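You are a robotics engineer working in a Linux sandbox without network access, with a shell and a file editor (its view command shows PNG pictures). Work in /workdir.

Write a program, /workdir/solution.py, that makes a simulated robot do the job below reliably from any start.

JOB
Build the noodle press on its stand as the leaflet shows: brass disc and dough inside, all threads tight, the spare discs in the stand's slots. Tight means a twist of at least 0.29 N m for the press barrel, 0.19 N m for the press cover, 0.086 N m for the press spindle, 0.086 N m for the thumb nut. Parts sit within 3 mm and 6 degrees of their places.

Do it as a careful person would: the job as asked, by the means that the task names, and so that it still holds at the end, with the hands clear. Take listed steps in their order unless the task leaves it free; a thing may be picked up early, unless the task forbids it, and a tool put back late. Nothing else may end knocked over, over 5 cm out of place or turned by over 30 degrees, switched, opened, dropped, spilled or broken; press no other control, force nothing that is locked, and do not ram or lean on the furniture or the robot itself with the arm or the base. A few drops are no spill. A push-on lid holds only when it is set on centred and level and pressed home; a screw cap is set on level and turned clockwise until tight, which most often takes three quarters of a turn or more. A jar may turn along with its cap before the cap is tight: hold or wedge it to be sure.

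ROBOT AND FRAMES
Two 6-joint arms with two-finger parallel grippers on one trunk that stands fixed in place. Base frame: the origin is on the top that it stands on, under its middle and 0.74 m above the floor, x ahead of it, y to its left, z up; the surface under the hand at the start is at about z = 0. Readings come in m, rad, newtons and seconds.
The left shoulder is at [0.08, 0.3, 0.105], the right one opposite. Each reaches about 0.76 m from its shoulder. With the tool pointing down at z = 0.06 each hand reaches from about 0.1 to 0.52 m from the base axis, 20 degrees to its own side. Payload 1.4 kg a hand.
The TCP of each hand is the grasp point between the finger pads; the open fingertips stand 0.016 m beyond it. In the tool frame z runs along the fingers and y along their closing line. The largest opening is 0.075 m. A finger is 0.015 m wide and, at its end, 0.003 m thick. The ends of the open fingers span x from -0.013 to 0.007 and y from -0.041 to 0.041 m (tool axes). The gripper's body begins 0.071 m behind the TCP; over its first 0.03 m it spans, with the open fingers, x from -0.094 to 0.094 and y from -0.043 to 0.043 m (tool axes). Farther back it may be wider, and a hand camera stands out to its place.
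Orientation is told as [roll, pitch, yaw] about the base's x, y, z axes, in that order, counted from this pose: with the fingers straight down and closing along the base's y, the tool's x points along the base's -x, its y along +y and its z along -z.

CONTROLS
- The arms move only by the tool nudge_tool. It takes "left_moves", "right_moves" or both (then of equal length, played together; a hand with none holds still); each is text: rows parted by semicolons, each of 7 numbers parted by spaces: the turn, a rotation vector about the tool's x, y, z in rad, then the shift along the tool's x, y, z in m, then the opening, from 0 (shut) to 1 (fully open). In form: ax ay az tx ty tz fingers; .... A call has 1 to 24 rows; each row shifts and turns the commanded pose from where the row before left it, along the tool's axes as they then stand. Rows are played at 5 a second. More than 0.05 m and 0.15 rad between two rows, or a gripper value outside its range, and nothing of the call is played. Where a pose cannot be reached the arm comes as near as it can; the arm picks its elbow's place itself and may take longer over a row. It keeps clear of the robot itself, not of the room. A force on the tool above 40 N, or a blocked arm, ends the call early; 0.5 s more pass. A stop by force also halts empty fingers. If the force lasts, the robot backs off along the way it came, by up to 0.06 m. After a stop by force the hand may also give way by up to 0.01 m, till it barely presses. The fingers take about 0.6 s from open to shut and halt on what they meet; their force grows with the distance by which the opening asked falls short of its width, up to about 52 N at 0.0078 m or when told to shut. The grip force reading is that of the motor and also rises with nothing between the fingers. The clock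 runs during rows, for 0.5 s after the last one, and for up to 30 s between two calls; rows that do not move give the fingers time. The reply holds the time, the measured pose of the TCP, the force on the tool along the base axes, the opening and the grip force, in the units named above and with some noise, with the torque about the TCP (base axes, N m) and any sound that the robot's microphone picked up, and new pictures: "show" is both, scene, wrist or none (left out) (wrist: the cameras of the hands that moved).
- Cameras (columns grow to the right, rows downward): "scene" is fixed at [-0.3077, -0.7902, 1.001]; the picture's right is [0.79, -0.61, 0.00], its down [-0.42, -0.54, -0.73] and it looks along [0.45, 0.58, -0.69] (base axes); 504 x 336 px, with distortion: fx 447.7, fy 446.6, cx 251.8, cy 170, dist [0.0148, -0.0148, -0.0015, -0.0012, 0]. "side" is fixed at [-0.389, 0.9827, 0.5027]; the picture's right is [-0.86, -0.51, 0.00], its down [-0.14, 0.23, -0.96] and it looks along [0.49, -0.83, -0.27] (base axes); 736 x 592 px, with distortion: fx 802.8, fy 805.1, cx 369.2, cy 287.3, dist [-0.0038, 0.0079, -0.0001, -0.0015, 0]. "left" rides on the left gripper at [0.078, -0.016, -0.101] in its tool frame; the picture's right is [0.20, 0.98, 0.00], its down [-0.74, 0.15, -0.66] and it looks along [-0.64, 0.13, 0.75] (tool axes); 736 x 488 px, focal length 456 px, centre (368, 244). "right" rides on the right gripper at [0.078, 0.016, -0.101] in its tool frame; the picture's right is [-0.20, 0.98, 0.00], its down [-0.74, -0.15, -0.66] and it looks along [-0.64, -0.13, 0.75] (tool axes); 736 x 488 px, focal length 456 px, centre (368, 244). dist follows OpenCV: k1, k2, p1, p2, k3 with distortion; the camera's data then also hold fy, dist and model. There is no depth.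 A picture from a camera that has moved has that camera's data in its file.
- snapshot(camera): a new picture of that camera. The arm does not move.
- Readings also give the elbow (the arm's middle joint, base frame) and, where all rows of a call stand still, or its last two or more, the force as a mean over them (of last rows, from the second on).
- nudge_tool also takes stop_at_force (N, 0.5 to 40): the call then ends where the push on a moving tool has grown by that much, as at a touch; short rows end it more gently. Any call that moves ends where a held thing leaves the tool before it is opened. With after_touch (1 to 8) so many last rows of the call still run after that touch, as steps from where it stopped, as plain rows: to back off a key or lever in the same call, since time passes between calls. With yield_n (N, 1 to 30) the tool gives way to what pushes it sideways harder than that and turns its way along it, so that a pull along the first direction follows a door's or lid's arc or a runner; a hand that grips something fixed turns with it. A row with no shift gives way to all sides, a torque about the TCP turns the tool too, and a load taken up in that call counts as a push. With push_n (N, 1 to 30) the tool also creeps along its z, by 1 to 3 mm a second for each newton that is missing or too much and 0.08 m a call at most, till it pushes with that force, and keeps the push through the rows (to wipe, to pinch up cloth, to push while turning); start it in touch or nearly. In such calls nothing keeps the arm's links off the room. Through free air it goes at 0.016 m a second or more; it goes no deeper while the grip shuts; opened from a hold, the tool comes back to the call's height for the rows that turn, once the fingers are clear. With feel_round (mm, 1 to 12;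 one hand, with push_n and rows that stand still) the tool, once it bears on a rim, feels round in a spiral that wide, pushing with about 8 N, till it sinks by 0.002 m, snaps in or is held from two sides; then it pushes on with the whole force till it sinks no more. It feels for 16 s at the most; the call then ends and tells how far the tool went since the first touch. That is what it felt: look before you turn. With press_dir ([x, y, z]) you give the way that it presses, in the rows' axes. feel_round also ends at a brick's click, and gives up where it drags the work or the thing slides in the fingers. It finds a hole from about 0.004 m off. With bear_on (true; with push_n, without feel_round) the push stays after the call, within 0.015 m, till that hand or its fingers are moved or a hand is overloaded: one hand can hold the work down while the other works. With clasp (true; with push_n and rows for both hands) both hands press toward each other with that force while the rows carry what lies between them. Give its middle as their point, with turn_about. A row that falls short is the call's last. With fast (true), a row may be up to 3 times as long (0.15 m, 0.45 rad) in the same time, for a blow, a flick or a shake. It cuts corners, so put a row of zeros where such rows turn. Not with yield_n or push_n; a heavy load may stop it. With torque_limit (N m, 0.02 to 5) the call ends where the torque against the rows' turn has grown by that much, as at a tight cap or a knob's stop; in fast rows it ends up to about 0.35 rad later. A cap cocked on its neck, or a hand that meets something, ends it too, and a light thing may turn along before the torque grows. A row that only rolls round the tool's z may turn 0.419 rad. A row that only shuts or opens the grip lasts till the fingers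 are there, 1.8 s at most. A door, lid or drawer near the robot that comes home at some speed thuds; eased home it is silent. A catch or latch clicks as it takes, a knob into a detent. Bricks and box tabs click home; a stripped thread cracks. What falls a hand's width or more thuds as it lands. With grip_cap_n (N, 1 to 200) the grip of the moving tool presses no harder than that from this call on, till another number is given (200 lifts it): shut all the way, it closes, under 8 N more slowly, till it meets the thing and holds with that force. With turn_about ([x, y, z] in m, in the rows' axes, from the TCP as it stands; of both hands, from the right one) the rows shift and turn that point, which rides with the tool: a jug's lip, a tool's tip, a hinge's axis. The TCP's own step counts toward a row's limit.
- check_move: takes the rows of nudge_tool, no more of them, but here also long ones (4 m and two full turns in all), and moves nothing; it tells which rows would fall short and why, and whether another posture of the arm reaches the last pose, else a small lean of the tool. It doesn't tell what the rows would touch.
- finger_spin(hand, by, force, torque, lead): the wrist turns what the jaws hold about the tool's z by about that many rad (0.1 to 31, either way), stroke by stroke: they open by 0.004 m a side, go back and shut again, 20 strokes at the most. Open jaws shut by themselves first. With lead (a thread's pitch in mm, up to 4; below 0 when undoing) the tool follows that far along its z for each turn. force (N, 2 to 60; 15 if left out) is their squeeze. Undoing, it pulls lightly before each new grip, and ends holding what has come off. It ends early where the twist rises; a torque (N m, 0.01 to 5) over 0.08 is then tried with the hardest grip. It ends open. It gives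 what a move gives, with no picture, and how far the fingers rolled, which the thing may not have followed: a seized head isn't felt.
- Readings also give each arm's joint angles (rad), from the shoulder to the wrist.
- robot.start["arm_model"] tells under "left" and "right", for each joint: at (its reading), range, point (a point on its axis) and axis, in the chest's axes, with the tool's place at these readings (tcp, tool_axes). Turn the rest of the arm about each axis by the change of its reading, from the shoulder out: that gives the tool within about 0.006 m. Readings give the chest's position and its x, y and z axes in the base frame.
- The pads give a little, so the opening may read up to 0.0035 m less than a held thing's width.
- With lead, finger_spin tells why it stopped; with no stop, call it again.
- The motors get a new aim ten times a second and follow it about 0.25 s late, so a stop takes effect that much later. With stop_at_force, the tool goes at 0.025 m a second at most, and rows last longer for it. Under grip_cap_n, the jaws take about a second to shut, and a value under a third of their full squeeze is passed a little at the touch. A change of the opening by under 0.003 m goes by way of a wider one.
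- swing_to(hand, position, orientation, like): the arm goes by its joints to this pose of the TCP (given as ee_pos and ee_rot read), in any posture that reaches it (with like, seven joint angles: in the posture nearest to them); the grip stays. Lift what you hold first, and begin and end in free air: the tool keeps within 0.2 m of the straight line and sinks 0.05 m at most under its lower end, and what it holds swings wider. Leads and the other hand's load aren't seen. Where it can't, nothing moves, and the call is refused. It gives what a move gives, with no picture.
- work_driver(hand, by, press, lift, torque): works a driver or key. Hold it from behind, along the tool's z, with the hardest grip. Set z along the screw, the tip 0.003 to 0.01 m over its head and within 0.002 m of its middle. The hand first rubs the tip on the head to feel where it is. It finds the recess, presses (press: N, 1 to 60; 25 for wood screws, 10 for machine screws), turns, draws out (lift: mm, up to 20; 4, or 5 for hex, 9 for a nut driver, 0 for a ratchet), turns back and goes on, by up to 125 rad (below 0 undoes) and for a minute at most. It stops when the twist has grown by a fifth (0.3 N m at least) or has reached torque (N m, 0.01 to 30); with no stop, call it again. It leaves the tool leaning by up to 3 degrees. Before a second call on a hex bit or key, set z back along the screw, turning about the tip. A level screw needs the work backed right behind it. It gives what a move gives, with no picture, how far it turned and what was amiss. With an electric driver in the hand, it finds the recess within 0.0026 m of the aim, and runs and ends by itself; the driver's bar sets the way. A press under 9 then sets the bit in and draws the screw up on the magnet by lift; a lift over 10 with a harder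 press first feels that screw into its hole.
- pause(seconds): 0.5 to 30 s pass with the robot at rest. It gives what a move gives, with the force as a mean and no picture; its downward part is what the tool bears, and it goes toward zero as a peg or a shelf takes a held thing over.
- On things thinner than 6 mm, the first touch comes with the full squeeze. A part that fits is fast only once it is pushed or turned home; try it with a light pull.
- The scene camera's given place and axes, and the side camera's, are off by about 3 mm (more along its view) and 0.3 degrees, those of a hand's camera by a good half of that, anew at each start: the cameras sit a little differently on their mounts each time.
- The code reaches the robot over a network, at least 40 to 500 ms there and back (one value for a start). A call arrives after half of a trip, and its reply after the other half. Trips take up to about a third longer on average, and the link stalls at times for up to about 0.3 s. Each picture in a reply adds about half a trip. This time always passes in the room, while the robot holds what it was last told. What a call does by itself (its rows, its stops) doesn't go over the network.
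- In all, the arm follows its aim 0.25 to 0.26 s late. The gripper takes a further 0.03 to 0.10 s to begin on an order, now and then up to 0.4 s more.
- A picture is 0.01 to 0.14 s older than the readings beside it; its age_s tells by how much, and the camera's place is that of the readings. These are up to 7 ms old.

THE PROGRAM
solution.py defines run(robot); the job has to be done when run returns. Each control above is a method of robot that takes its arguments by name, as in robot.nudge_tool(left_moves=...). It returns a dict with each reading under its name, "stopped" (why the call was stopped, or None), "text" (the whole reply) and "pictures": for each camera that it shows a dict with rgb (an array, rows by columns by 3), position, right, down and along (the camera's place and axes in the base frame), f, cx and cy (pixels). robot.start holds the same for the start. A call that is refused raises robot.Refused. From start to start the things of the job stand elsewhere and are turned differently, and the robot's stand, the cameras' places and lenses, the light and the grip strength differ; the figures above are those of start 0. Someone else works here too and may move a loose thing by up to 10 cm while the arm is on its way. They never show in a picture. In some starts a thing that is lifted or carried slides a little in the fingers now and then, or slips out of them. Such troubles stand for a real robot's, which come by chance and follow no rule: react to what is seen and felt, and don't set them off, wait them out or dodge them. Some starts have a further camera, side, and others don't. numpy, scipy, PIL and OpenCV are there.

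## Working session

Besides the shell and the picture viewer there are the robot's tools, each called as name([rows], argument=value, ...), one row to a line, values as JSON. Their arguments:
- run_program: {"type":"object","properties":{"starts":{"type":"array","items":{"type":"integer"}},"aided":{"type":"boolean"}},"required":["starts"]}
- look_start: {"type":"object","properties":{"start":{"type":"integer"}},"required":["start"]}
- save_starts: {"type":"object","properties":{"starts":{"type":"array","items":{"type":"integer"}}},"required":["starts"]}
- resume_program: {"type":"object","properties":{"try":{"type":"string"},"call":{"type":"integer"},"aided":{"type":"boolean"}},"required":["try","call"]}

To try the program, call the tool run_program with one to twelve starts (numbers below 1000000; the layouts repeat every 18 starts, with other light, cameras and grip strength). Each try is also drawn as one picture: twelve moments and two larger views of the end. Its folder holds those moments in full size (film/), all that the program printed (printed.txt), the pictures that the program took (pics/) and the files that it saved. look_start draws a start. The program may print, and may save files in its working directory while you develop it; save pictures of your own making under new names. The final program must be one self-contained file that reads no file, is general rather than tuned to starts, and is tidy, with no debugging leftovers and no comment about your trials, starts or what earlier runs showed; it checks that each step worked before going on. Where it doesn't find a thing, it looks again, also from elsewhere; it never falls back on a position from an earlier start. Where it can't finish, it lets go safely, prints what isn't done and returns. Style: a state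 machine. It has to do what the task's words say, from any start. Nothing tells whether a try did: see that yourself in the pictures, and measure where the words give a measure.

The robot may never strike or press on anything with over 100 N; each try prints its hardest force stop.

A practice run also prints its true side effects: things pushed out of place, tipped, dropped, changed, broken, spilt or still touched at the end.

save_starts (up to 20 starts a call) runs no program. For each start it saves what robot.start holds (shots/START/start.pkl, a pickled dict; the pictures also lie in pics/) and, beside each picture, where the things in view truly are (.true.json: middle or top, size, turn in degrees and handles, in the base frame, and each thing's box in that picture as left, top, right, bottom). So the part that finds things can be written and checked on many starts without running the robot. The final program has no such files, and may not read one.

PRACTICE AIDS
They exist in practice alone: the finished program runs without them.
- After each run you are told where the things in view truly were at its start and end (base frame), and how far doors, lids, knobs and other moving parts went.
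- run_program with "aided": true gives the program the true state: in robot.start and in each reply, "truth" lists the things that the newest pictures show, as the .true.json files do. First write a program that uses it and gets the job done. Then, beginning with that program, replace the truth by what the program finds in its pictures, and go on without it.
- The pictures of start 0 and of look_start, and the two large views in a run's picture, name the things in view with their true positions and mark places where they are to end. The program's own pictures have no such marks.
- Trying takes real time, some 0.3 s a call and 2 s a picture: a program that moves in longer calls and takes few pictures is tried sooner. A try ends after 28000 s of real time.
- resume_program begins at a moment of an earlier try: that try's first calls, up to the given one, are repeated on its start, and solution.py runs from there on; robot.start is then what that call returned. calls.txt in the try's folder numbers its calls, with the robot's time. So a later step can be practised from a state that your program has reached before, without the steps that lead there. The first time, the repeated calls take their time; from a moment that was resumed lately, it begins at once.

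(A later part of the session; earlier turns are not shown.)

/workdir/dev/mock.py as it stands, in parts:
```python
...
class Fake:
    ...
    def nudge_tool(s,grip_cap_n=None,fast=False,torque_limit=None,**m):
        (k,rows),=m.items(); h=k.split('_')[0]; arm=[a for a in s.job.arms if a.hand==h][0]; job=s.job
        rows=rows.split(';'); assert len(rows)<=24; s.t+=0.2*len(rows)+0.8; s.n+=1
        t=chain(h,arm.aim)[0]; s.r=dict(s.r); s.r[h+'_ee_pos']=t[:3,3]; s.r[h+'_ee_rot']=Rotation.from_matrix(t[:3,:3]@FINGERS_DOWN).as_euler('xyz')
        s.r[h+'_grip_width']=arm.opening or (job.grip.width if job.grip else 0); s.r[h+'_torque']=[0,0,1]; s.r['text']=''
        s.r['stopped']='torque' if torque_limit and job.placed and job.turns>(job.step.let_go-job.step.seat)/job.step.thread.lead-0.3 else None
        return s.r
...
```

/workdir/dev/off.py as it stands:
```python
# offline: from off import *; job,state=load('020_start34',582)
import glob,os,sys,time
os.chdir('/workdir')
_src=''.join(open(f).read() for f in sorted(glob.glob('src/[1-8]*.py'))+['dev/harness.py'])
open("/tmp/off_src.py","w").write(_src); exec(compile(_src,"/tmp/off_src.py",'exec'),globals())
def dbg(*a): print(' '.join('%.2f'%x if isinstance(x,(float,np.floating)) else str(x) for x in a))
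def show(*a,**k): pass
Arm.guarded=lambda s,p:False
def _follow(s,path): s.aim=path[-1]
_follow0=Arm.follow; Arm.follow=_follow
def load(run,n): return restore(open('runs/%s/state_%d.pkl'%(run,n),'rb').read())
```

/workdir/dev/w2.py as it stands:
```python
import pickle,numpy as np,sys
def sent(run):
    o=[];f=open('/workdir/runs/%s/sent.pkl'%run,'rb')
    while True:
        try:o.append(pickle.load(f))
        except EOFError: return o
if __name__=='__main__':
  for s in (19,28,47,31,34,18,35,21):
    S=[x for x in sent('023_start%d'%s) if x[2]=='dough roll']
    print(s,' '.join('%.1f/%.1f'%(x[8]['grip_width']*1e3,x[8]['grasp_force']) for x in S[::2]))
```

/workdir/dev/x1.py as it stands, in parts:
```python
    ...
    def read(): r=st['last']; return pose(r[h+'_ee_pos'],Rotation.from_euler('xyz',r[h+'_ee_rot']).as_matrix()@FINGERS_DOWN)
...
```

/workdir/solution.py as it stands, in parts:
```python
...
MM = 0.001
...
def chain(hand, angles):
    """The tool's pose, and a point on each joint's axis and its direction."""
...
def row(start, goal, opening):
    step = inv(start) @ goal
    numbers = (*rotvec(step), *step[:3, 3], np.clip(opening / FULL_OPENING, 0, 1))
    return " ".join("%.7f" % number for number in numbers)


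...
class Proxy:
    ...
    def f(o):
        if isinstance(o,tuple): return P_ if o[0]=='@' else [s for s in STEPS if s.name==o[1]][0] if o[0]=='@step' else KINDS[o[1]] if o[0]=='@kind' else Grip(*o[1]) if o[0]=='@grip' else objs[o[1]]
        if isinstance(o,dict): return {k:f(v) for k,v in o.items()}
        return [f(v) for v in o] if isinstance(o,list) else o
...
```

View /workdir/v/a.png

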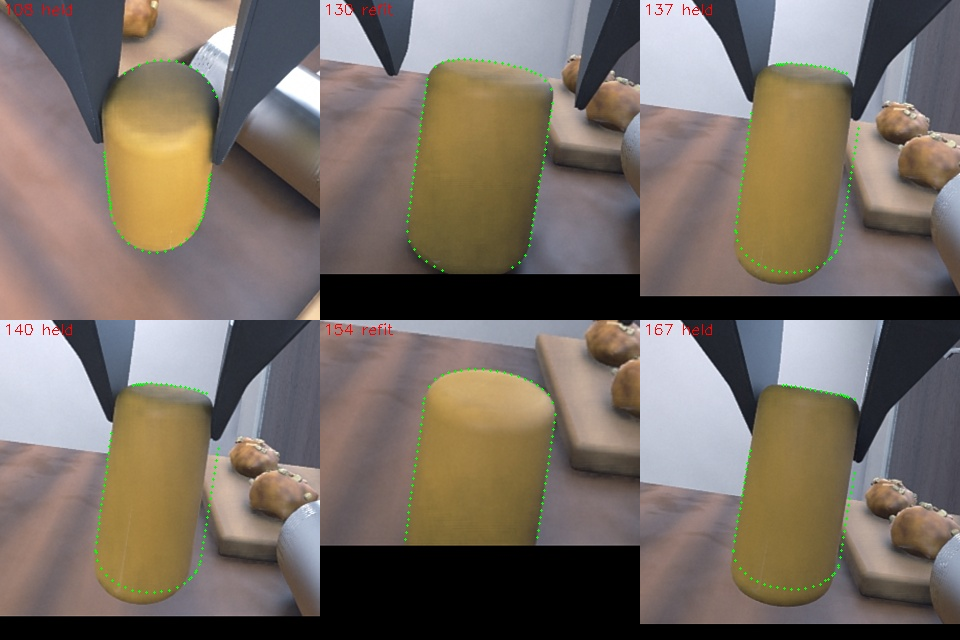

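```bash
cd /workdir; grep -n -A14 "def shut" runs/024_start38/solution.py runs/023_start19/solution.py runs/022_start*/solution.py | cut -d- -f2- | cut -c1-150 | head -60; cd dev; python3 -c "
from w2 import *
import glob,os
for d in sorted(glob.glob('../runs/02[2-5]_*')):
    r=os.path.basename(d)
    if not os.path.exists(d+'/sent.pkl'): continue
    S=sent(r); T={int(l.split()[0]):float(l.split()[1]) for l in open(d+'/calls.txt') if l[0].isdigit()}
    for i,x in enumerate(S):
        if x[2]=='dough roll' and S[i-1][2]!='dough roll':
            print(r,' '.join('%d:%.1f/%.1f(%.1fs)'%(y[0],y[8]['grip_width']*1e3,y[8]['grasp_force'],T.get(y[0],0)-T.get(y[0]-1,0)) for y in S[i-3:i+3]))
"
```

```text
runs/024_start38/solution.py:1047:    def shut(self, squeeze, openings=(0,)):
1048-        self.grip_cap = squeeze
1049-        for self.opening in openings:
1050-            self.send([joints(self.hand, self.command)])
1051-
1052-    def release(self, opening):
1053-        """Takes the strain off the arm, and opens the fingers."""
1054-        self.aim, self.lead, self.trim, self.load = self.angles, 0.0, 0.0, None
1055-        self.send([self.aim])
1056-        self.opening = min(opening, FULL_OPENING)
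1057-        self.send([self.aim] * 2)
1058-
1059-    def find_mount(self, pictures):
1060-        """Finds where the camera sits from how the open fingers show in its pictures."""
1061-        views = [View(picture) for picture in pictures]
-
runs/023_start19/solution.py:1001:    def shut(self, squeeze, rows=1):
1002-        self.opening, self.grip_cap = 0, squeeze
1003-        self.send([joints(self.hand, self.command)] * rows)
1004-
1005-    def release(self, opening):
1006-        """Takes the strain off the arm, and opens the fingers."""
1007-        self.aim, self.lead, self.trim, self.load = self.angles, 0.0, 0.0, None
1008-        self.send([self.aim])
1009-        self.opening = min(opening, FULL_OPENING)
1010-        self.send([self.aim] * 2)
1011-
1012-    def find_mount(self, pictures):
1013-        """Finds where the camera sits from how the open fingers show in its pictures."""
1014-        views = [View(picture) for picture in pictures]
1015-        for view in views:
-
runs/022_start18/solution.py:1024:    def shut(self, squeeze, rows=1):
1025-        self.opening, self.grip_cap = 0, squeeze
1026-        self.send([joints(self.hand, self.command)] * rows)
1027-
1028-    def release(self, opening):
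1029-        """Takes the strain off the arm, and opens the fingers."""
1030-        self.aim, self.lead, self.trim, self.load = self.angles, 0.0, 0.0, None
1031-        self.send([self.aim])
1032-        self.opening = min(opening, FULL_OPENING)
1033-        self.send([self.aim] * 2)
1034-
1035-    def find_mount(self, pictures):
1036-        """Finds where the camera sits from how the open fingers show in its pictures."""
1037-        views = [View(picture) for picture in pictures]
1038-        for view in views:
-
runs/022_start19/solution.py:1024:    def shut(self, squeeze, rows=1):
1025-        self.opening, self.grip_cap = 0, squeeze
1026-        self.send([joints(self.hand, self.command)] * rows)
1027-
1028-    def release(self, opening):
1029-        """Takes the strain off the arm, and opens the fingers."""
1030-        self.aim, self.lead, self.trim, self.load = self.angles, 0.0, 0.0, None
1031-        self.send([self.aim])
1032-        self.opening = min(opening, FULL_OPENING)
1033-        self.send([self.aim] * 2)
1034-
1035-    def find_mount(self, pictures):
023_start18 289:53.1/0.1(0.8s) 290:53.1/0.1(0.7s) 291:31.3/4.2(2.6s) 292:31.3/4.0(1.8s) 295:31.3/3.9(2.6s) 297:31.3/3.8(2.0s)
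023_start18 297:31.3/3.8(2.0s) 299:75.1/0.1(3.9s) 302:75.1/0.0(4.0s) 305:31.3/3.5(1.8s) 306:31.3/4.1(0.7s) 307:31.3/4.0(0.8s)
023_start19 291:53.1/0.2(1.0s) 292:53.1/0.0(1.1s) 293:31.4/4.2(2.9s) 294:31.4/4.2(2.0s) 297:31.4/3.9(3.4s) 299:31.4/3.9(2.2s)
023_start19 299:31.4/3.9(2.2s) 301:74.9/0.1(3.5s) 304:74.9/0.1(3.1s) 307:31.4/3.9(2.2s) 308:31.4/4.1(1.1s) 309:31.4/3.5(1.0s)
023_start21 286:53.2/0.0(1.1s) 287:53.2/0.1(1.1s) 288:31.3/4.4(2.9s) 289:31.6/4.6(2.1s) 292:31.6/4.4(3.3s) 294:31.6/4.0(2.4s)
023_start21 294:31.6/4.0(2.4s) 296:75.1/0.0(3.3s) 299:75.1/0.1(3.3s) 302:31.6/4.1(2.4s) 303:31.6/4.1(1.2s) 304:31.6/4.1(1.1s)
023_start28 429:53.6/0.1(1.1s) 430:53.6/0.0(1.2s) 431:31.6/3.5(2.9s) 432:31.6/4.7(2.1s) 435:31.6/3.8(3.4s) 437:31.6/4.1(2.5s)
023_start28 437:31.6/4.1(2.5s) 439:74.4/0.0(3.5s) 442:74.4/0.1(2.9s) 445:31.6/3.9(2.7s) 446:31.6/4.3(1.1s) 447:31.6/4.5(1.1s)
023_start31 296:54.6/0.0(1.1s) 297:54.6/0.1(1.1s) 298:29.5/7.6(3.5s) 299:29.5/7.2(2.1s) 302:29.5/7.5(2.7s) 304:29.5/7.4(2.5s)
023_start31 304:29.5/7.4(2.5s) 306:75.0/0.0(3.3s) 309:75.0/0.0(3.1s) 312:29.5/7.8(2.5s) 313:29.5/8.1(1.1s) 314:29.5/7.2(1.1s)
023_start34 282:53.7/0.0(1.1s) 283:53.7/0.0(1.1s) 284:31.8/4.0(2.8s) 285:31.8/3.4(2.1s) 288:31.8/4.5(2.6s) 290:31.8/4.2(2.4s)
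023_start34 290:31.8/4.2(2.4s) 292:75.0/0.0(3.3s) 295:75.0/0.1(2.8s) 298:31.8/3.4(2.3s) 299:31.8/4.0(1.1s) 300:31.8/3.7(1.1s)
023_start35 280:54.4/0.1(0.8s) 281:54.4/0.0(1.0s) 282:33.1/2.2(2.5s) 283:25.9/16.0(2.4s) 286:24.5/6.9(3.2s) 288:24.5/6.0(1.6s)
023_start35 288:24.5/6.0(1.6s) 290:75.1/0.1(3.0s) 293:75.1/0.1(2.8s) 296:24.5/6.7(1.9s) 297:24.5/6.7(0.8s) 298:24.5/6.6(0.8s)
023_start47 286:53.9/0.0(0.8s) 287:53.9/0.0(0.8s) 288:31.8/3.9(2.6s) 289:31.8/3.7(1.8s) 292:31.8/3.3(3.2s) 294:31.8/3.9(2.1s)
023_start47 294:31.8/3.9(2.1s) 296:74.5/0.1(3.0s) 299:74.5/0.1(2.4s) 302:31.8/3.6(1.8s) 303:31.8/4.1(0.8s) 304:31.8/3.8(0.7s)
024_start53 303:31.0/37.1(1.2s) 304:30.6/2.1(1.1s) 305:30.4/1.5(1.1s) 306:30.4/1.6(2.1s) 309:30.4/1.0(3.5s) 311:30.4/1.5(2.2s)
024_start53 311:30.4/1.5(2.2s) 313:74.7/0.0(3.4s) 316:74.7/0.1(3.0s) 319:30.4/1.3(2.7s) 320:30.4/1.8(1.0s) 321:30.4/1.8(1.1s)
025_start59 104:54.2/0.0(0.8s) 105:54.2/0.0(0.9s) 106:32.0/3.2(4.6s) 107:32.0/3.3(1.9s) 110:32.0/3.6(1.4s) 112:32.0/3.3(2.2s)
025_start59 133:54.2/0.0(0.9s) 134:54.2/0.1(0.8s) 135:30.8/4.6(4.7s) 136:30.8/5.0(1.9s) 139:30.8/5.3(1.4s) 141:30.8/4.3(2.2s)
025_start59 163:53.8/0.1(0.9s) 164:53.8/0.2(0.8s) 165:32.0/3.9(4.7s) 166:32.0/4.2(1.8s) 169:32.0/4.0(1.4s) 171:32.0/3.6(2.3s)
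025_start62 106:53.6/0.0(0.8s) 107:53.6/0.0(0.9s) 108:31.3/4.7(4.9s) 109:31.3/4.4(1.9s) 112:31.3/4.3(1.5s) 114:31.3/4.1(2.2s)
025_start62 136:54.4/0.1(0.8s) 137:54.4/0.0(0.9s) 138:32.3/4.0(4.7s) 139:32.3/3.3(1.9s) 142:32.3/3.4(1.5s) 144:32.3/3.3(2.1s)
025_start62 166:54.1/0.0(0.9s) 167:54.1/0.1(1.0s) 168:31.3/4.4(5.1s) 169:31.3/4.9(1.9s) 172:31.3/4.2(1.5s) 174:31.3/4.4(2.2s)
025_start66 104:54.1/0.0(1.1s) 105:54.1/0.0(1.1s) 106:33.1/2.9(5.0s) 107:33.1/2.5(2.1s) 110:33.1/1.9(1.6s) 112:33.1/2.8(2.5s)
025_start66 133:54.1/0.1(1.1s) 134:54.1/0.1(1.2s) 135:31.9/3.1(4.9s) 136:27.1/9.1(2.7s) 139:27.4/7.1(1.8s) 141:27.4/6.7(2.6s)
025_start66 163:53.6/0.0(1.1s) 164:53.6/0.1(1.1s) 165:28.6/4.4(5.1s) 166:28.6/4.9(2.2s) 169:28.6/4.7(1.7s) 171:28.6/4.6(2.6s)
025_start68 115:53.6/0.1(1.0s) 116:53.6/0.1(1.0s) 117:31.5/4.2(4.8s) 118:31.5/4.2(1.9s) 121:31.5/3.8(1.5s) 123:31.5/3.9(2.4s)
025_start68 146:54.3/0.0(0.9s) 147:54.3/0.0(1.0s) 148:30.8/5.3(4.6s) 149:30.6/5.1(2.0s) 152:30.6/4.6(1.6s) 154:30.6/4.9(2.3s)
025_start68 175:53.6/0.0(1.0s) 176:53.6/0.1(1.0s) 177:31.5/3.6(4.8s) 178:31.5/4.0(1.9s) 181:31.5/3.9(1.7s) 183:31.5/3.7(2.4s)
025_start78 106:53.5/0.1(0.8s) 107:53.5/0.2(0.8s) 108:31.6/3.8(4.6s) 109:31.6/4.3(1.8s) 112:31.6/4.3(1.3s) 114:31.6/3.8(2.1s)
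025_start78 135:53.6/0.0(0.7s) 136:53.6/0.0(0.8s) 137:31.0/4.3(4.8s) 138:31.0/4.8(1.8s) 141:31.0/4.8(1.4s) 143:31.0/4.5(2.0s)
025_start78 163:53.9/0.1(0.8s) 164:53.9/0.0(0.8s) 165:31.7/3.2(4.6s) 166:31.7/3.5(1.8s) 169:31.7/3.6(1.4s) 171:31.7/3.3(2.1s)
```

```bash
cd /workdir; awk '$1>=280 && $1<=290' runs/023_start35/log.txt | grep -v "creep\|cal " | cut -c1-170; cd dev; python3 -c "
from w2 import *
import glob,os
for d in sorted(glob.glob('../runs/02[2-5]_*')):
    r=os.path.basename(d)
    if not os.path.exists(d+'/sent.pkl'): continue
    S=sent(r); T={int(l.split()[0]):float(l.split()[1]) for l in open(d+'/calls.txt') if l[0].isdigit()}
    o=[]
    for i,x in enumerate(S):
        if x[2] and x[3]=='pick' and S[i-1][2]!=x[2]:
            o.append('%s:%.1f/%d'%(x[2][-5:],T.get(x[0],0)-T.get(x[0]-1,0)-0.2*len(x[4]),x[8]['grasp_force']))
    print(r,' '.join(o))
"; cd ..; grep -h "in hand" runs/02[3-5]_*/log.txt | wc -l;  grep "in hand" runs/02[3-5]_*/log.txt | awk '{for(i=1;i<=NF;i++) if($i=="gain" && $(i+1)>0.08) print}' | cut -c1-150
```

```text
 282   368 width 33.10 2.20
 283   371   !! MOVED dough roll [0.521, 0.15, 0.028] [0.52, 0.149, 0.047] -146.00 0
 284   371 in hand 0.20 72 [ 0.1  -2.43  1.39  0.06  1.53 -0.03] width 25.90
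 284   371 == carry dough roll real 520
 285   371 way 25.00 False 12
 286   374 == aim dough roll real 524
 287   374 in hand 0.33 75 [ 2.26 -0.41  2.97 -0.13  0.42 -0.54] width 24.50
 289   376 way 25.00 False 11
022_start18  ring:0.5/30  disc:0.6/14 arrel:0.5/40
022_start19  ring:0.9/27  disc:0.9/13 arrel:0.9/42
022_start21  ring:0.9/29  disc:0.9/15 arrel:0.9/41
022_start27  ring:0.7/29  disc:0.7/11 arrel:0.7/46
022_start28  ring:0.9/28  disc:0.9/10 arrel:0.9/49
022_start31  ring:0.9/26  disc:0.9/14 arrel:0.9/43
022_start34  ring:0.9/30  disc:0.9/12 arrel:0.8/44
022_start47  ring:0.6/27  disc:0.6/14 arrel:0.6/43
023_start18  ring:0.6/31  disc:0.5/13 arrel:0.5/41  roll:0.6/4 iston:0.6/19 cover:0.6/36 indle:0.5/35 andle:0.5/30 andle:0.5/30 b nut:0.6/30 b nut:0.5/30  disc:0.6/17  disc:0.6/12  disc:0.6/11
023_start19  ring:0.8/26  disc:0.9/13 arrel:0.9/42  roll:0.8/4 iston:0.8/18 cover:0.9/37 indle:0.9/35 andle:0.9/26 andle:0.9/25 b nut:0.8/31  disc:0.9/15  disc:0.8/17  disc:0.9/17
023_start21  ring:1.0/31  disc:0.9/15 arrel:0.9/42  roll:0.9/4 iston:1.0/22 cover:0.9/34 indle:1.0/34 andle:0.9/28 andle:1.0/28 b nut:0.9/27
023_start28  ring:1.0/29  disc:1.0/11 arrel:0.9/49  roll:0.9/4 iston:0.9/17 cover:1.1/40
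023_start31  ring:0.9/27  disc:0.9/13 arrel:0.9/43  roll:0.9/7 iston:0.9/19 cover:0.9/32 indle:0.9/36 andle:0.9/26 andle:0.9/25 b nut:0.9/31  disc:0.8/9  disc:0.9/18  disc:0.9/18
023_start34  ring:0.8/30  disc:0.9/13 arrel:0.9/44  roll:0.9/3 iston:0.9/19
023_start35  ring:0.6/28  disc:0.6/14 arrel:0.7/39  roll:1.2/16 iston:0.6/21 cover:0.6/35 indle:0.6/34 andle:0.6/28
023_start47  ring:0.6/26  disc:0.6/13 arrel:0.6/43  roll:0.6/3 iston:0.8/22 cover:0.6/33 indle:0.6/32 andle:0.5/26 andle:0.6/30 b nut:0.6/26  disc:0.6/18  disc:0.6/18  disc:0.5/18
024_start38  ring:0.6/28  disc:0.6/14 arrel:0.6/41
024_start41  ring:0.8/26  disc:0.8/11 arrel:0.9/40
024_start42  ring:0.6/27  disc:0.6/13 arrel:0.6/44
024_start44  ring:0.6/27  disc:0.6/13 arrel:0.6/44
024_start45  ring:0.7/27  disc:0.7/14 arrel:0.8/44
024_start48  ring:0.8/25  disc:0.7/9 arrel:0.7/42
024_start51  ring:0.6/30  disc:0.7/12 arrel:0.6/45
024_start53  ring:0.9/29  disc:0.9/13 arrel:0.9/41  roll:0.9/1 iston:0.8/20 cover:0.9/34 indle:0.9/34 andle:0.8/28 andle:0.9/27 b nut:0.9/27  disc:0.9/17  disc:0.9/15  disc:1.0/15
025_start59  roll:0.7/3  roll:0.7/5  roll:0.6/4
025_start60 
025_start62  roll:0.7/4  roll:0.7/3  roll:0.7/4
025_start66  roll:0.9/2  roll:1.5/9  roll:1.0/4
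025_start68  roll:0.7/4  roll:0.8/5  roll:0.7/4
025_start77 
025_start78  roll:0.6/4  roll:0.6/4  roll:0.6/3
025_start86 
392
runs/024_start53/log.txt: 178   265 in hand 0.56 182 [ 0.36  0.1  -1.88  0.07 -1.7   0.01] gain 0.10 width 46.00
runs/024_start53/log.txt: 808  1340 in hand 0.51 96 [ 3.96 -0.06 -3.65 -0.44 -0.23 -0.46] gain 0.13 width 18.80
runs/024_start53/log.txt:1191  2054 in hand 0.60 55 [ 5.77 -0.47 -6.33 -0.19  2.39 -0.28] gain 0.28 width 1.50
runs/025_start66/log.txt: 108   184 in hand 0.66 62 [ 1.94 -0.21 -1.39 -0.06 -3.34  0.04] gain 0.11 width 33.10
runs/025_start66/log.txt: 137   229 in hand 0.36 76 [-0.33 -0.3  11.46  0.13  0.38 -0.15] gain 0.25 width 27.10
runs/025_start66/log.txt: 170   277 in hand 0.57 70 [-2.3   0.92  2.37 -0.2  -0.98  0.18] gain 0.10 width 28.60
```

```bash
cd /workdir; grep -n -B2 -A2 "shut(kind\|openings" runs/024_start38/solution.py | cut -c1-150 | head -50; cd dev; python3 -c "
from w2 import *
import glob,os,re
for r in ('024_start53','024_start38','024_start51'):
    d='../runs/'+r
    S=sent(r); T={int(l.split()[0]):float(l.split()[1]) for l in open(d+'/calls.txt') if l[0].isdigit()}
    n=[int(l[:4]) for l in open(d+'/log.txt') if '== pick dough' in l][0]
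    print(r,' '.join('%d:%.1f/%.1f(%.1fs)'%(y[0],y[8]['grip_width']*1e3,y[8]['grasp_force'],T.get(y[0],0)-T.get(y[0]-1,0)) for y in S if n+8<=y[0]<n+60 and y[8]['grip_width']<0.05))
"; ls /workdir/runs | cut -d_ -f1 | uniq | tr '\n' ' '; grep -l "dough" /workdir/runs/0[01]*/printed.txt /workdir/runs/0[01]*/log.txt 2>/dev/null | head -20; ls /workdir/dev
```

```text
1045-        return self.solve(twisted(start, twists, centre))
1046-
1047:    def shut(self, squeeze, openings=(0,)):
1048-        self.grip_cap = squeeze
1049:        for self.opening in openings:
1050-            self.send([joints(self.hand, self.command)])
1051-
--
1847-        self.eyes.refit(name, self.eyes.look(arm), 1.5, 1)
1848-        arm.creep(room.places[name] @ tool)
1849:        arm.shut(kind.squeeze, kind.closing)
1850-        dbg("width", arm.width / MM, arm.reply[arm.hand + "_grasp_force"])
1851-        if not self.grip.fits(arm.width):
024_start53 285:42.2/0.0(1.4s) 286:38.2/0.1(1.3s) 287:34.2/0.1(1.8s) 288:33.6/0.5(1.6s) 289:45.8/0.1(1.4s) 290:45.8/0.0(2.3s) 301:40.9/0.3(1.7s) 302:36.1/0.2(1.2s) 303:31.0/37.1(1.2s) 304:30.6/2.1(1.1s) 305:30.4/1.5(1.1s) 306:30.4/1.6(2.1s) 309:30.4/1.0(3.5s) 311:30.4/1.5(2.2s) 319:30.4/1.3(2.7s) 320:30.4/1.8(1.0s) 321:30.4/1.8(1.1s) 322:30.4/1.1(1.1s) 323:30.4/1.8(1.1s) 324:30.4/1.0(1.1s) 325:30.4/1.7(1.1s) 326:30.4/1.3(1.1s) 327:30.4/1.8(1.0s) 328:30.4/2.0(1.2s) 329:30.4/1.3(1.0s) 330:30.4/1.2(1.2s) 331:30.4/1.9(1.1s)
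024_start38 280:41.6/0.1(1.3s) 281:37.6/0.7(1.0s) 282:36.9/0.0(1.3s) 283:33.8/2.0(1.0s) 284:33.8/1.7(0.8s) 285:45.8/0.0(1.2s) 286:45.8/0.0(2.0s) 297:40.9/0.0(1.5s) 298:42.0/0.1(1.3s) 299:33.8/2.8(0.8s) 300:32.5/10.2(1.3s) 301:31.4/4.5(0.8s) 302:44.5/0.1(1.2s) 303:44.5/0.0(2.0s) 314:41.4/0.1(1.4s) 315:37.4/0.3(1.3s) 316:34.0/1.8(1.7s) 317:33.1/15.8(1.6s)
024_start51 288:42.2/0.1(1.2s) 289:38.1/0.1(0.8s) 290:37.5/0.0(1.5s) 291:32.2/2.6(0.8s) 292:49.3/0.1(1.0s) 293:49.3/0.0(2.0s) 295:49.3/0.0(4.9s) 306:43.4/0.0(1.4s) 307:37.5/0.0(1.0s) 308:33.8/1.6(1.5s) 309:33.8/1.4(0.8s) 310:45.9/0.0(1.2s) 311:45.9/0.1(2.1s) 313:45.9/0.1(3.3s) 326:41.2/0.1(1.4s) 327:37.2/0.1(0.8s) 328:34.4/0.1(1.4s) 329:34.4/0.1(0.8s) 330:46.5/0.0(1.3s) 331:46.5/0.1(2.0s)
002 003 004 005 006 007 008 009 010 011 012 013 014 015 016 017 018 019 020 021 022 023 024 025 /workdir/runs/017_start1/log.txt
/workdir/runs/017_start11/log.txt
b.py
ba.py
base0.py
cams.pkl
ed.py
f1.py
f2.py
fake.py
fr.py
g1.py
g2.py
g3.py
g4.py
g5.py
g6.py
guard.pkl
h1.py
h2.py
harness.py
ik0.py
k.py
k1.py
k2.py
k3.py
k4.py
k5.py
k6.py
kin.pkl
lay.py
leaflets.py
lf.py
lib.py
m2.py
m3.py
m4.py
mock.py
o1
o2
off.py
p1.py
p2.py
pic.py
q1.py
q2.py
q3.py
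q4.py
q5.py
q6.py
q7.py
q8.py
s1.py
s2.py
s3.py
s4.py
s5.py
s6.py
s7.py
s8.py
s9.py
t1.py
t2.py
t3.py
t4.py
t5.py
t6.py
w1.py
w2.py
w3.py
x1.py
x2.py
x3.py
x4.py
x5.py
x6.py
x7.py
y1.py
y2.py
y3.py
y4.py
```

```bash
cd /workdir; cat > dev/z1.py <<'EOF'
import numpy as np
from scipy.spatial.transform import Rotation
def run(robot):
    H='left'; r=robot.start
    R=Rotation.from_euler('xyz',r[H+'_ee_rot']).as_matrix()@np.diag([-1,1,-1]); up=R.T@[0,0,1]
    def go(mm,n,op=0,**k):
        r=robot.nudge_tool(left_moves=';'.join(['0 0 0 %f %f %f %f'%(*(up*mm/1e3),op)]*n),**k)
        t=[x for x in r.get('truth',[]) if 'dough' in x['name']]
        print(mm,n,op,k,r['time'],r[H+'_grip_width'],r[H+'_grasp_force'],r[H+'_ee_pos'][2],t and t[0]['centre'],r['stopped'],[l for l in r['text'].split('\n') if not l.startswith(('left','right','time','chest'))])
    print(r['time'],r[H+'_grip_width'],r[H+'_grasp_force'])
    #X
EOF
sed 's/#X/go(5,6,grip_cap_n=3.5); go(0,1,grip_cap_n=3.5)/' dev/z1.py > solution.py
```

```text
(no output)
```

resume_program(try="025_start66", call=135, aided=true)

```text
start 66: the program ran to its end; ended at 230 s after 2 calls; force stops 0; side effects: wj sev dough is still touched; picture: runs/026_start66/film.png
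truly, at the start (base frame, m): six-sided ring middle [0.176, 0.132, 0.02], turned -86.0 degrees; brass disc middle [0.3, 0.165, 0.021], turned -90.0 degrees; steel disc middle [0.201, -0.03, 0.035], turned 180.0 degrees; copper disc middle [0.201, 0.03, 0.035], turned 180.0 degrees; black disc middle [0.201, 0.0, 0.035], turned 180.0 degrees; dough roll middle [0.236, 0.354, 0.028], turned -145.0 degrees; piston middle [0.371, 0.35, 0.012], turned 178.0 degrees; cross handle middle [0.245, -0.255, 0.025], turned 0.0 degrees; press barrel middle [0.317, 0.357, 0.024], turned -2.0 degrees; press cover middle [0.435, -0.32, 0.019], turned -36.0 degrees; press spindle middle [0.375, -0.255, 0.064], turned -90.0 degrees; thumb nut middle [0.142, -0.186, 0.01], turned 79.0 degrees; egg pakoda middle [0.394, 0.471, 0.025], turned -60.0 degrees; red chutney pot middle [0.478, 0.471, 0.026], turned -90.0 degrees; egg pakoda middle [0.318, 0.471, 0.025], turned 160.0 degrees; platter middle [0.4, 0.51, 0.006], turned -90.0 degrees
truly, at the end (base frame, m): six-sided ring middle [0.176, 0.132, 0.02], turned -86.0 degrees; brass disc middle [0.3, 0.165, 0.021], turned -90.0 degrees; steel disc middle [0.201, -0.03, 0.035], turned 180.0 degrees; copper disc middle [0.201, 0.03, 0.035], turned 180.0 degrees; black disc middle [0.201, 0.0, 0.035], turned 180.0 degrees; dough roll middle [0.232, 0.354, 0.044], turned -145.0 degrees; piston middle [0.371, 0.35, 0.012], turned 178.0 degrees; cross handle middle [0.245, -0.255, 0.025], turned 0.0 degrees; press barrel middle [0.317, 0.357, 0.024], turned -2.0 degrees; press cover middle [0.435, -0.32, 0.019], turned -36.0 degrees; press spindle middle [0.375, -0.255, 0.064], turned -90.0 degrees; egg pakoda middle [0.318, 0.471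, 0.025], turned 160.0 degrees; egg pakoda middle [0.394, 0.471, 0.025], turned -60.0 degrees; egg pakoda middle [0.318, 0.549, 0.025], turned 90.0 degrees; platter middle [0.4, 0.51, 0.006], turned -90.0 degrees; egg pakoda middle [0.394, 0.549, 0.025], turned -130.0 degrees
226.5 0.0319 3.5
5 6 0 {'grip_cap_n': 3.5} 228.7 0.0307 4.6 0.0766 [0.232, 0.354, 0.044] None []
0 1 0 {'grip_cap_n': 3.5} 229.8 0.0307 5.0 0.0766 [0.232, 0.354, 0.044] None []
```

```bash
cd /workdir; sed 's/#X/[go(0,3,grip_cap_n=3.5) for k in range(3)]; [go(4,1,grip_cap_n=3.5) for k in range(14)]; go(0,1,grip_cap_n=3.5)/' dev/z1.py > solution.py
```

```text
(no output)
```

resume_program(try="025_start66", call=135, aided=true)

```text
start 66: the program ran to its end; ended at 249 s after 18 calls; force stops 0; side effects: wj sev dough is still touched; picture: runs/027_start66/film.png
truly, at the start (base frame, m): six-sided ring middle [0.176, 0.132, 0.02], turned -86.0 degrees; brass disc middle [0.3, 0.165, 0.021], turned -90.0 degrees; steel disc middle [0.201, -0.03, 0.035], turned 180.0 degrees; copper disc middle [0.201, 0.03, 0.035], turned 180.0 degrees; black disc middle [0.201, 0.0, 0.035], turned 180.0 degrees; dough roll middle [0.236, 0.354, 0.028], turned -145.0 degrees; piston middle [0.371, 0.35, 0.012], turned 178.0 degrees; cross handle middle [0.245, -0.255, 0.025], turned 0.0 degrees; press barrel middle [0.317, 0.357, 0.024], turned -2.0 degrees; press cover middle [0.435, -0.32, 0.019], turned -36.0 degrees; press spindle middle [0.375, -0.255, 0.064], turned -90.0 degrees; thumb nut middle [0.142, -0.186, 0.01], turned 79.0 degrees; egg pakoda middle [0.394, 0.471, 0.025], turned -60.0 degrees; red chutney pot middle [0.478, 0.471, 0.026], turned -90.0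 degrees; egg pakoda middle [0.318, 0.471, 0.025], turned 160.0 degrees; platter middle [0.4, 0.51, 0.006], turned -90.0 degrees
truly, at the end (base frame, m): six-sided ring middle [0.176, 0.132, 0.02], turned -86.0 degrees; brass disc middle [0.3, 0.165, 0.021], turned -90.0 degrees; steel disc middle [0.201, -0.03, 0.035], turned 180.0 degrees; copper disc middle [0.201, 0.03, 0.035], turned 180.0 degrees; black disc middle [0.201, 0.0, 0.035], turned 180.0 degrees; dough roll middle [0.234, 0.354, 0.079], turned -145.0 degrees; piston middle [0.371, 0.35, 0.012], turned 178.0 degrees; cross handle middle [0.245, -0.255, 0.025], turned 0.0 degrees; press barrel middle [0.317, 0.357, 0.024], turned -2.0 degrees; press cover middle [0.435, -0.32, 0.019], turned -36.0 degrees; press spindle middle [0.375, -0.255, 0.064], turned -90.0 degrees; egg pakoda middle [0.318, 0.471, 0.025], turned 160.0 degrees; egg pakoda middle [0.394, 0.471, 0.025], turned -60.0 degrees; egg pakoda middle [0.318, 0.549, 0.025], turned 90.0 degrees; platter middle [0.4, 0.51, 0.006], turned -90.0 degrees; egg pakoda middle [0.394, 0.549, 0.025], turned -130.0 degrees
226.5 0.0319 3.5
0 3 0 {'grip_cap_n': 3.5} 228.1 0.0319 3.8 0.052 [0.235, 0.353, 0.028] None []
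0 3 0 {'grip_cap_n': 3.5} 229.5 0.0319 3.4 0.052 [0.235, 0.353, 0.028] None []
0 3 0 {'grip_cap_n': 3.5} 231.0 0.0319 3.5 0.052 [0.235, 0.353, 0.028] None []
4 1 0 {'grip_cap_n': 3.5} 232.1 0.0319 3.6 0.0526 [0.235, 0.353, 0.028] None []
4 1 0 {'grip_cap_n': 3.5} 233.3 0.0319 3.5 0.055 [0.232, 0.354, 0.031] None []
4 1 0 {'grip_cap_n': 3.5} 234.4 0.0319 3.8 0.0594 [0.232, 0.354, 0.035] None []
4 1 0 {'grip_cap_n': 3.5} 235.7 0.0319 3.3 0.0627 [0.232, 0.354, 0.039] None []
4 1 0 {'grip_cap_n': 3.5} 236.9 0.0319 3.6 0.0672 [0.232, 0.354, 0.043] None []
4 1 0 {'grip_cap_n': 3.5} 238.0 0.0319 3.5 0.0709 [0.233, 0.354, 0.047] None []
4 1 0 {'grip_cap_n': 3.5} 239.2 0.0319 3.8 0.0751 [0.233, 0.354, 0.051] None []
4 1 0 {'grip_cap_n': 3.5} 240.2 0.0319 3.4 0.0787 [0.233, 0.354, 0.054] None []
4 1 0 {'grip_cap_n': 3.5} 241.3 0.0319 3.2 0.0834 [0.233, 0.354, 0.059] None []
4 1 0 {'grip_cap_n': 3.5} 242.5 0.0319 3.7 0.087 [0.233, 0.354, 0.062] None []
4 1 0 {'grip_cap_n': 3.5} 243.7 0.0319 3.3 0.0908 [0.233, 0.354, 0.066] None []
4 1 0 {'grip_cap_n': 3.5} 244.9 0.0319 3.3 0.0954 [0.233, 0.354, 0.071] None []
4 1 0 {'grip_cap_n': 3.5} 246.1 0.0319 3.5 0.0987 [0.233, 0.354, 0.074] None []
4 1 0 {'grip_cap_n': 3.5} 247.2 0.0319 3.2 0.1029 [0.234, 0.354, 0.079] None []
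0 1 0 {'grip_cap_n': 3.5} 248.3 0.0319 3.7 0.1029 [0.234, 0.354, 0.079] None []
```

```bash
cd /workdir; sed 's/#X/[go(0,3,grip_cap_n=c) for c in (4.5,4.5,5.5,5.5)]; [go(0,3,op=0.385,grip_cap_n=5.5) for c in (1,2)]; go(8,6,op=0.385); go(30,2,op=0.385); go(-30,2,op=0.385); go(0,2,op=0.385)/' dev/z1.py > solution.py
```

```text
(no output)
```

resume_program(try="025_start66", call=135, aided=true)

```text
start 66: the program ran to its end; ended at 242 s after 10 calls; force stops 0; side effects: wj sev dough is still touched; picture: runs/028_start66/film.png
truly, at the start (base frame, m): six-sided ring middle [0.176, 0.132, 0.02], turned -86.0 degrees; brass disc middle [0.3, 0.165, 0.021], turned -90.0 degrees; steel disc middle [0.201, -0.03, 0.035], turned 180.0 degrees; copper disc middle [0.201, 0.03, 0.035], turned 180.0 degrees; black disc middle [0.201, 0.0, 0.035], turned 180.0 degrees; dough roll middle [0.236, 0.354, 0.028], turned -145.0 degrees; piston middle [0.371, 0.35, 0.012], turned 178.0 degrees; cross handle middle [0.245, -0.255, 0.025], turned 0.0 degrees; press barrel middle [0.317, 0.357, 0.024], turned -2.0 degrees; press cover middle [0.435, -0.32, 0.019], turned -36.0 degrees; press spindle middle [0.375, -0.255, 0.064], turned -90.0 degrees; thumb nut middle [0.142, -0.186, 0.01], turned 79.0 degrees; egg pakoda middle [0.394, 0.471, 0.025], turned -60.0 degrees; red chutney pot middle [0.478, 0.471, 0.026], turned -90.0 degrees; egg pakoda middle [0.318, 0.471, 0.025], turned 160.0 degrees; platter middle [0.4, 0.51, 0.006], turned -90.0 degrees
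truly, at the end (base frame, m): six-sided ring middle [0.176, 0.132, 0.02], turned -86.0 degrees; brass disc middle [0.3, 0.165, 0.021], turned -90.0 degrees; steel disc middle [0.201, -0.03, 0.035], turned 180.0 degrees; copper disc middle [0.201, 0.03, 0.035], turned 180.0 degrees; black disc middle [0.201, 0.0, 0.035], turned 180.0 degrees; dough roll middle [0.235, 0.353, 0.077], turned -145.0 degrees; piston middle [0.371, 0.35, 0.012], turned 178.0 degrees; cross handle middle [0.245, -0.255, 0.025], turned 0.0 degrees; press barrel middle [0.317, 0.357, 0.024], turned -2.0 degrees; press cover middle [0.435, -0.32, 0.019], turned -36.0 degrees; press spindle middle [0.375, -0.255, 0.064], turned -90.0 degrees; egg pakoda middle [0.318, 0.471, 0.025], turned 160.0 degrees; egg pakoda middle [0.394, 0.471, 0.025], turned -60.0 degrees; egg pakoda middle [0.318, 0.549, 0.025], turned 90.0 degrees; platter middle [0.4, 0.51, 0.006], turned -90.0 degrees; egg pakoda middle [0.394, 0.549, 0.025], turned -130.0 degrees
226.5 0.0319 3.5
0 3 0 {'grip_cap_n': 4.5} 228.1 0.0319 3.8 0.052 [0.235, 0.353, 0.028] None []
0 3 0 {'grip_cap_n': 4.5} 229.5 0.0319 3.4 0.052 [0.235, 0.353, 0.028] None []
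0 3 0 {'grip_cap_n': 5.5} 231.0 0.0319 3.5 0.052 [0.235, 0.353, 0.028] None []
0 3 0 {'grip_cap_n': 5.5} 232.5 0.0319 3.6 0.052 [0.235, 0.353, 0.028] None []
0 3 0.385 {'grip_cap_n': 5.5} 234.1 0.0319 3.6 0.0519 [0.235, 0.353, 0.028] None []
0 3 0.385 {'grip_cap_n': 5.5} 235.6 0.0319 3.1 0.0519 [0.235, 0.353, 0.028] None []
8 6 0.385 {} 237.7 0.0319 3.3 0.0939 [0.233, 0.354, 0.069] None []
30 2 0.385 {} 239.0 0.0319 3.6 0.1555 [0.234, 0.354, 0.131] None []
-30 2 0.385 {} 240.3 0.0319 4.0 0.1018 [0.235, 0.353, 0.078] None []
0 2 0.385 {} 241.6 0.0319 4.0 0.1017 [0.235, 0.353, 0.077] None []
```

```bash
cd /workdir/dev; python3 -c "
from off import *
from w2 import sent
S={x[0]:x for x in sent('025_start66')}
T=chain('left',np.vstack([S[135][4][-1],S[136][4]]))[0]
rows=[row(a,b,0).rsplit(' ',1)[0] for a,b in zip(T,T[1:])]
print((np.diff(T[:,:3,3],axis=0)/MM))
s=open('dev/z1.py').read().replace('#X','''rows=%r
    def orig(op,**k):
        r=robot.nudge_tool(left_moves=';'.join(x+' %%f'%%op for x in rows),**k); print('orig',r['time'],r[H+'_grip_width'],r[H+'_grasp_force']); go(0,1,op)
    #X'''%rows); open('dev/z2.py','w').write(s)
"; cd ..; sed 's/#X/orig(0.385,grip_cap_n=3.5)/' dev/z2.py > solution.py
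```

```text
Traceback (most recent call last):
  File "<string>", line 3, in <module>
    from w2 import sent
ModuleNotFoundError: No module named 'w2'
sed: can't read dev/z2.py: No such file or directory
```

resume_program(try="025_start66", call=135, aided=true)

```text
start 66: the program crashed; ended at 227 s after 0 calls; force stops 0; side effects: wj sev dough is still touched; picture: runs/029_start66/film.png
truly, at the start (base frame, m): six-sided ring middle [0.176, 0.132, 0.02], turned -86.0 degrees; brass disc middle [0.3, 0.165, 0.021], turned -90.0 degrees; steel disc middle [0.201, -0.03, 0.035], turned 180.0 degrees; copper disc middle [0.201, 0.03, 0.035], turned 180.0 degrees; black disc middle [0.201, 0.0, 0.035], turned 180.0 degrees; dough roll middle [0.236, 0.354, 0.028], turned -145.0 degrees; piston middle [0.371, 0.35, 0.012], turned 178.0 degrees; cross handle middle [0.245, -0.255, 0.025], turned 0.0 degrees; press barrel middle [0.317, 0.357, 0.024], turned -2.0 degrees; press cover middle [0.435, -0.32, 0.019], turned -36.0 degrees; press spindle middle [0.375, -0.255, 0.064], turned -90.0 degrees; thumb nut middle [0.142, -0.186, 0.01], turned 79.0 degrees; egg pakoda middle [0.394, 0.471, 0.025], turned -60.0 degrees; red chutney pot middle [0.478, 0.471, 0.026], turned -90.0 degrees; egg pakoda middle [0.318, 0.471, 0.025], turned 160.0 degrees; platter middle [0.4, 0.51, 0.006], turned -90.0 degrees
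truly, at the end (base frame, m): six-sided ring middle [0.176, 0.132, 0.02], turned -86.0 degrees; brass disc middle [0.3, 0.165, 0.021], turned -90.0 degrees; steel disc middle [0.201, -0.03, 0.035], turned 180.0 degrees; copper disc middle [0.201, 0.03, 0.035], turned 180.0 degrees; black disc middle [0.201, 0.0, 0.035], turned 180.0 degrees; dough roll middle [0.235, 0.353, 0.028], turned -145.0 degrees; piston middle [0.371, 0.35, 0.012], turned 178.0 degrees; cross handle middle [0.245, -0.255, 0.025], turned 0.0 degrees; press barrel middle [0.317, 0.357, 0.024], turned -2.0 degrees; press cover middle [0.435, -0.32, 0.019], turned -36.0 degrees; press spindle middle [0.375, -0.255, 0.064], turned -90.0 degrees; egg pakoda middle [0.318, 0.471, 0.025], turned 160.0 degrees; egg pakoda middle [0.394, 0.471, 0.025], turned -60.0 degrees; egg pakoda middle [0.318, 0.549, 0.025], turned 90.0 degrees; platter middle [0.4, 0.51, 0.006], turned -90.0 degrees; egg pakoda middle [0.394, 0.549, 0.025], turned -130.0 degrees
Traceback (most recent call last):
KeyError: 'run'
```

```bash
cd /workdir/dev; PYTHONPATH=/workdir/dev python3 -c "
from off import *
from w2 import sent
S={x[0]:x for x in sent('025_start66')}
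T=chain('left',np.vstack([S[135][4][-1],S[136][4]]))[0]
rows=[row(a,b,0).rsplit(' ',1)[0] for a,b in zip(T,T[1:])]
print((np.diff(T[:,:3,3],axis=0)/MM))
s=open('dev/z1.py').read().replace('#X','''rows=%r
    def orig(op,**k):
        r=robot.nudge_tool(left_moves=';'.join(x+' %%f'%%op for x in rows),**k); print('orig',r['time'],r[H+'_grip_width'],r[H+'_grasp_force']); go(0,1,op)
    #X'''%rows); open('dev/z2.py','w').write(s)
"; cd ..; sed 's/#X/orig(0.385,grip_cap_n=3.5)/' dev/z2.py > solution.py; python3 -m py_compile solution.py; tail -3 solution.py | cut -c1-200
```

```text
Traceback (most recent call last):
  File "<string>", line 2, in <module>
    from off import *
  File "/workdir/dev/off.py", line 5, in <module>
    open("/tmp/off_src.py","w").write(_src); exec(compile(_src,"/tmp/off_src.py",'exec'),globals())
                                             ~~~~^^^^^^^^^^^^^^^^^^^^^^^^^^^^^^^^^^^^^^^^^^^^^^^^^^
  File "/tmp/off_src.py", line 7, in <module>
    import cv2
ModuleNotFoundError: No module named 'cv2'
sed: can't read dev/z2.py: No such file or directory
```

```bash
cd /workdir/dev; sed -i "s#^os.chdir('/workdir')#os.chdir('/workdir'); sys.path.insert(0,'/workdir/dev')#" off.py; python3 -c "
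from off import *
from w2 import sent
S={x[0]:x for x in sent('025_start66')}
T=chain('left',np.vstack([S[135][4][-1],S[136][4]]))[0]
rows=[row(a,b,0).rsplit(' ',1)[0] for a,b in zip(T,T[1:])]
print((np.diff(T[:,:3,3],axis=0)/MM))
s=open('dev/z1.py').read().replace('#X','''rows=%r
    def orig(op,**k):
        r=robot.nudge_tool(left_moves=';'.join(x+' %%f'%%op for x in rows),**k); print('orig',r['time'],r[H+'_grip_width'],r[H+'_grasp_force']); go(0,1,op)
    #X'''%rows); open('dev/z2.py','w').write(s)
"; cd ..; sed 's/#X/orig(0.385,grip_cap_n=3.5)/' dev/z2.py > solution.py; python3 -m py_compile solution.py; tail -3 solution.py | cut -c1-200
```

```text
[[ 2.91 -3.46  9.42]
 [ 0.34  0.16 10.3 ]
 [-0.18  0.29  8.61]
 [-0.13  0.22  6.45]
 [-0.04  0.07  2.15]
 [ 0.    0.    0.  ]]
    def orig(op,**k):
        r=robot.nudge_tool(left_moves=';'.join(x+' %f'%op for x in rows),**k); print('orig',r['time'],r[H+'_grip_width'],r[H+'_grasp_force']); go(0,1,op)
    orig(0.385,grip_cap_n=3.5)
```

resume_program(try="025_start66", call=135, aided=true)

```text
start 66: the program ran to its end; ended at 230 s after 2 calls; force stops 0; side effects: wj sev dough is still touched; picture: runs/030_start66/film.png
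truly, at the start (base frame, m): six-sided ring middle [0.176, 0.132, 0.02], turned -86.0 degrees; brass disc middle [0.3, 0.165, 0.021], turned -90.0 degrees; steel disc middle [0.201, -0.03, 0.035], turned 180.0 degrees; copper disc middle [0.201, 0.03, 0.035], turned 180.0 degrees; black disc middle [0.201, 0.0, 0.035], turned 180.0 degrees; dough roll middle [0.236, 0.354, 0.028], turned -145.0 degrees; piston middle [0.371, 0.35, 0.012], turned 178.0 degrees; cross handle middle [0.245, -0.255, 0.025], turned 0.0 degrees; press barrel middle [0.317, 0.357, 0.024], turned -2.0 degrees; press cover middle [0.435, -0.32, 0.019], turned -36.0 degrees; press spindle middle [0.375, -0.255, 0.064], turned -90.0 degrees; thumb nut middle [0.142, -0.186, 0.01], turned 79.0 degrees; egg pakoda middle [0.394, 0.471, 0.025], turned -60.0 degrees; red chutney pot middle [0.478, 0.471, 0.026], turned -90.0 degrees; egg pakoda middle [0.318, 0.471, 0.025], turned 160.0 degrees; platter middle [0.4, 0.51, 0.006], turned -90.0 degrees
truly, at the end (base frame, m): six-sided ring middle [0.176, 0.132, 0.02], turned -86.0 degrees; brass disc middle [0.3, 0.165, 0.021], turned -90.0 degrees; steel disc middle [0.201, -0.03, 0.035], turned 180.0 degrees; copper disc middle [0.201, 0.03, 0.035], turned 180.0 degrees; black disc middle [0.201, 0.0, 0.035], turned 180.0 degrees; dough roll middle [0.236, 0.352, 0.059], turned -145.0 degrees; piston middle [0.371, 0.35, 0.012], turned 178.0 degrees; cross handle middle [0.245, -0.255, 0.025], turned 0.0 degrees; press barrel middle [0.317, 0.357, 0.024], turned -2.0 degrees; press cover middle [0.435, -0.32, 0.019], turned -36.0 degrees; press spindle middle [0.375, -0.255, 0.064], turned -90.0 degrees; egg pakoda middle [0.318, 0.471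, 0.025], turned 160.0 degrees; egg pakoda middle [0.394, 0.471, 0.025], turned -60.0 degrees; egg pakoda middle [0.318, 0.549, 0.025], turned 90.0 degrees; platter middle [0.4, 0.51, 0.006], turned -90.0 degrees; egg pakoda middle [0.394, 0.549, 0.025], turned -130.0 degrees
226.5 0.0319 3.5
orig 228.7 0.0319 3.5
0 1 0.385 {} 229.8 0.0319 3.9 0.0839 [0.235, 0.352, 0.059] None []
```

```bash
cd /workdir; sed 's/#X/orig(0,grip_cap_n=3.5,fast=False)/' dev/z2.py > solution.py; python3 -m py_compile solution.py
```

```text
(no output)
```

resume_program(try="025_start66", call=135, aided=true)

```text
start 66: the program ran to its end; ended at 230 s after 2 calls; force stops 0; side effects: wj sev dough is still touched; picture: runs/031_start66/film.png
truly, at the start (base frame, m): six-sided ring middle [0.176, 0.132, 0.02], turned -86.0 degrees; brass disc middle [0.3, 0.165, 0.021], turned -90.0 degrees; steel disc middle [0.201, -0.03, 0.035], turned 180.0 degrees; copper disc middle [0.201, 0.03, 0.035], turned 180.0 degrees; black disc middle [0.201, 0.0, 0.035], turned 180.0 degrees; dough roll middle [0.236, 0.354, 0.028], turned -145.0 degrees; piston middle [0.371, 0.35, 0.012], turned 178.0 degrees; cross handle middle [0.245, -0.255, 0.025], turned 0.0 degrees; press barrel middle [0.317, 0.357, 0.024], turned -2.0 degrees; press cover middle [0.435, -0.32, 0.019], turned -36.0 degrees; press spindle middle [0.375, -0.255, 0.064], turned -90.0 degrees; thumb nut middle [0.142, -0.186, 0.01], turned 79.0 degrees; egg pakoda middle [0.394, 0.471, 0.025], turned -60.0 degrees; red chutney pot middle [0.478, 0.471, 0.026], turned -90.0 degrees; egg pakoda middle [0.318, 0.471, 0.025], turned 160.0 degrees; platter middle [0.4, 0.51, 0.006], turned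 -90.0 degrees
truly, at the end (base frame, m): six-sided ring middle [0.176, 0.132, 0.02], turned -86.0 degrees; brass disc middle [0.3, 0.165, 0.021], turned -90.0 degrees; steel disc middle [0.201, -0.03, 0.035], turned 180.0 degrees; copper disc middle [0.201, 0.03, 0.035], turned 180.0 degrees; black disc middle [0.201, 0.0, 0.035], turned 180.0 degrees; dough roll middle [0.236, 0.352, 0.059], turned -145.0 degrees; piston middle [0.371, 0.35, 0.012], turned 178.0 degrees; cross handle middle [0.245, -0.255, 0.025], turned 0.0 degrees; press barrel middle [0.317, 0.357, 0.024], turned -2.0 degrees; press cover middle [0.435, -0.32, 0.019], turned -36.0 degrees; press spindle middle [0.375, -0.255, 0.064], turned -90.0 degrees; egg pakoda middle [0.318, 0.471, 0.025], turned 160.0 degrees; egg pakoda middle [0.394, 0.471, 0.025], turned -60.0 degrees; egg pakoda middle [0.318, 0.549, 0.025], turned 90.0 degrees; platter middle [0.4, 0.51, 0.006], turned -90.0 degrees; egg pakoda middle [0.394, 0.549, 0.025], turned -130.0 degrees
226.5 0.0319 3.5
orig 228.7 0.0319 3.5
0 1 0 {} 229.8 0.0319 3.9 0.0839 [0.235, 0.352, 0.059] None []
```

```bash
cd /workdir; sed 's/#X/go(5,6,0.405,grip_cap_n=3.5); go(0,2,0.405,grip_cap_n=3.5); go(30,2,0.405); go(-30,2,0.405); go(0,2,0.405); go(-4,5,0.405); go(0,2,0.56)/' dev/z2.py > solution.py; python3 -m py_compile solution.py
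```

```text
(no output)
```

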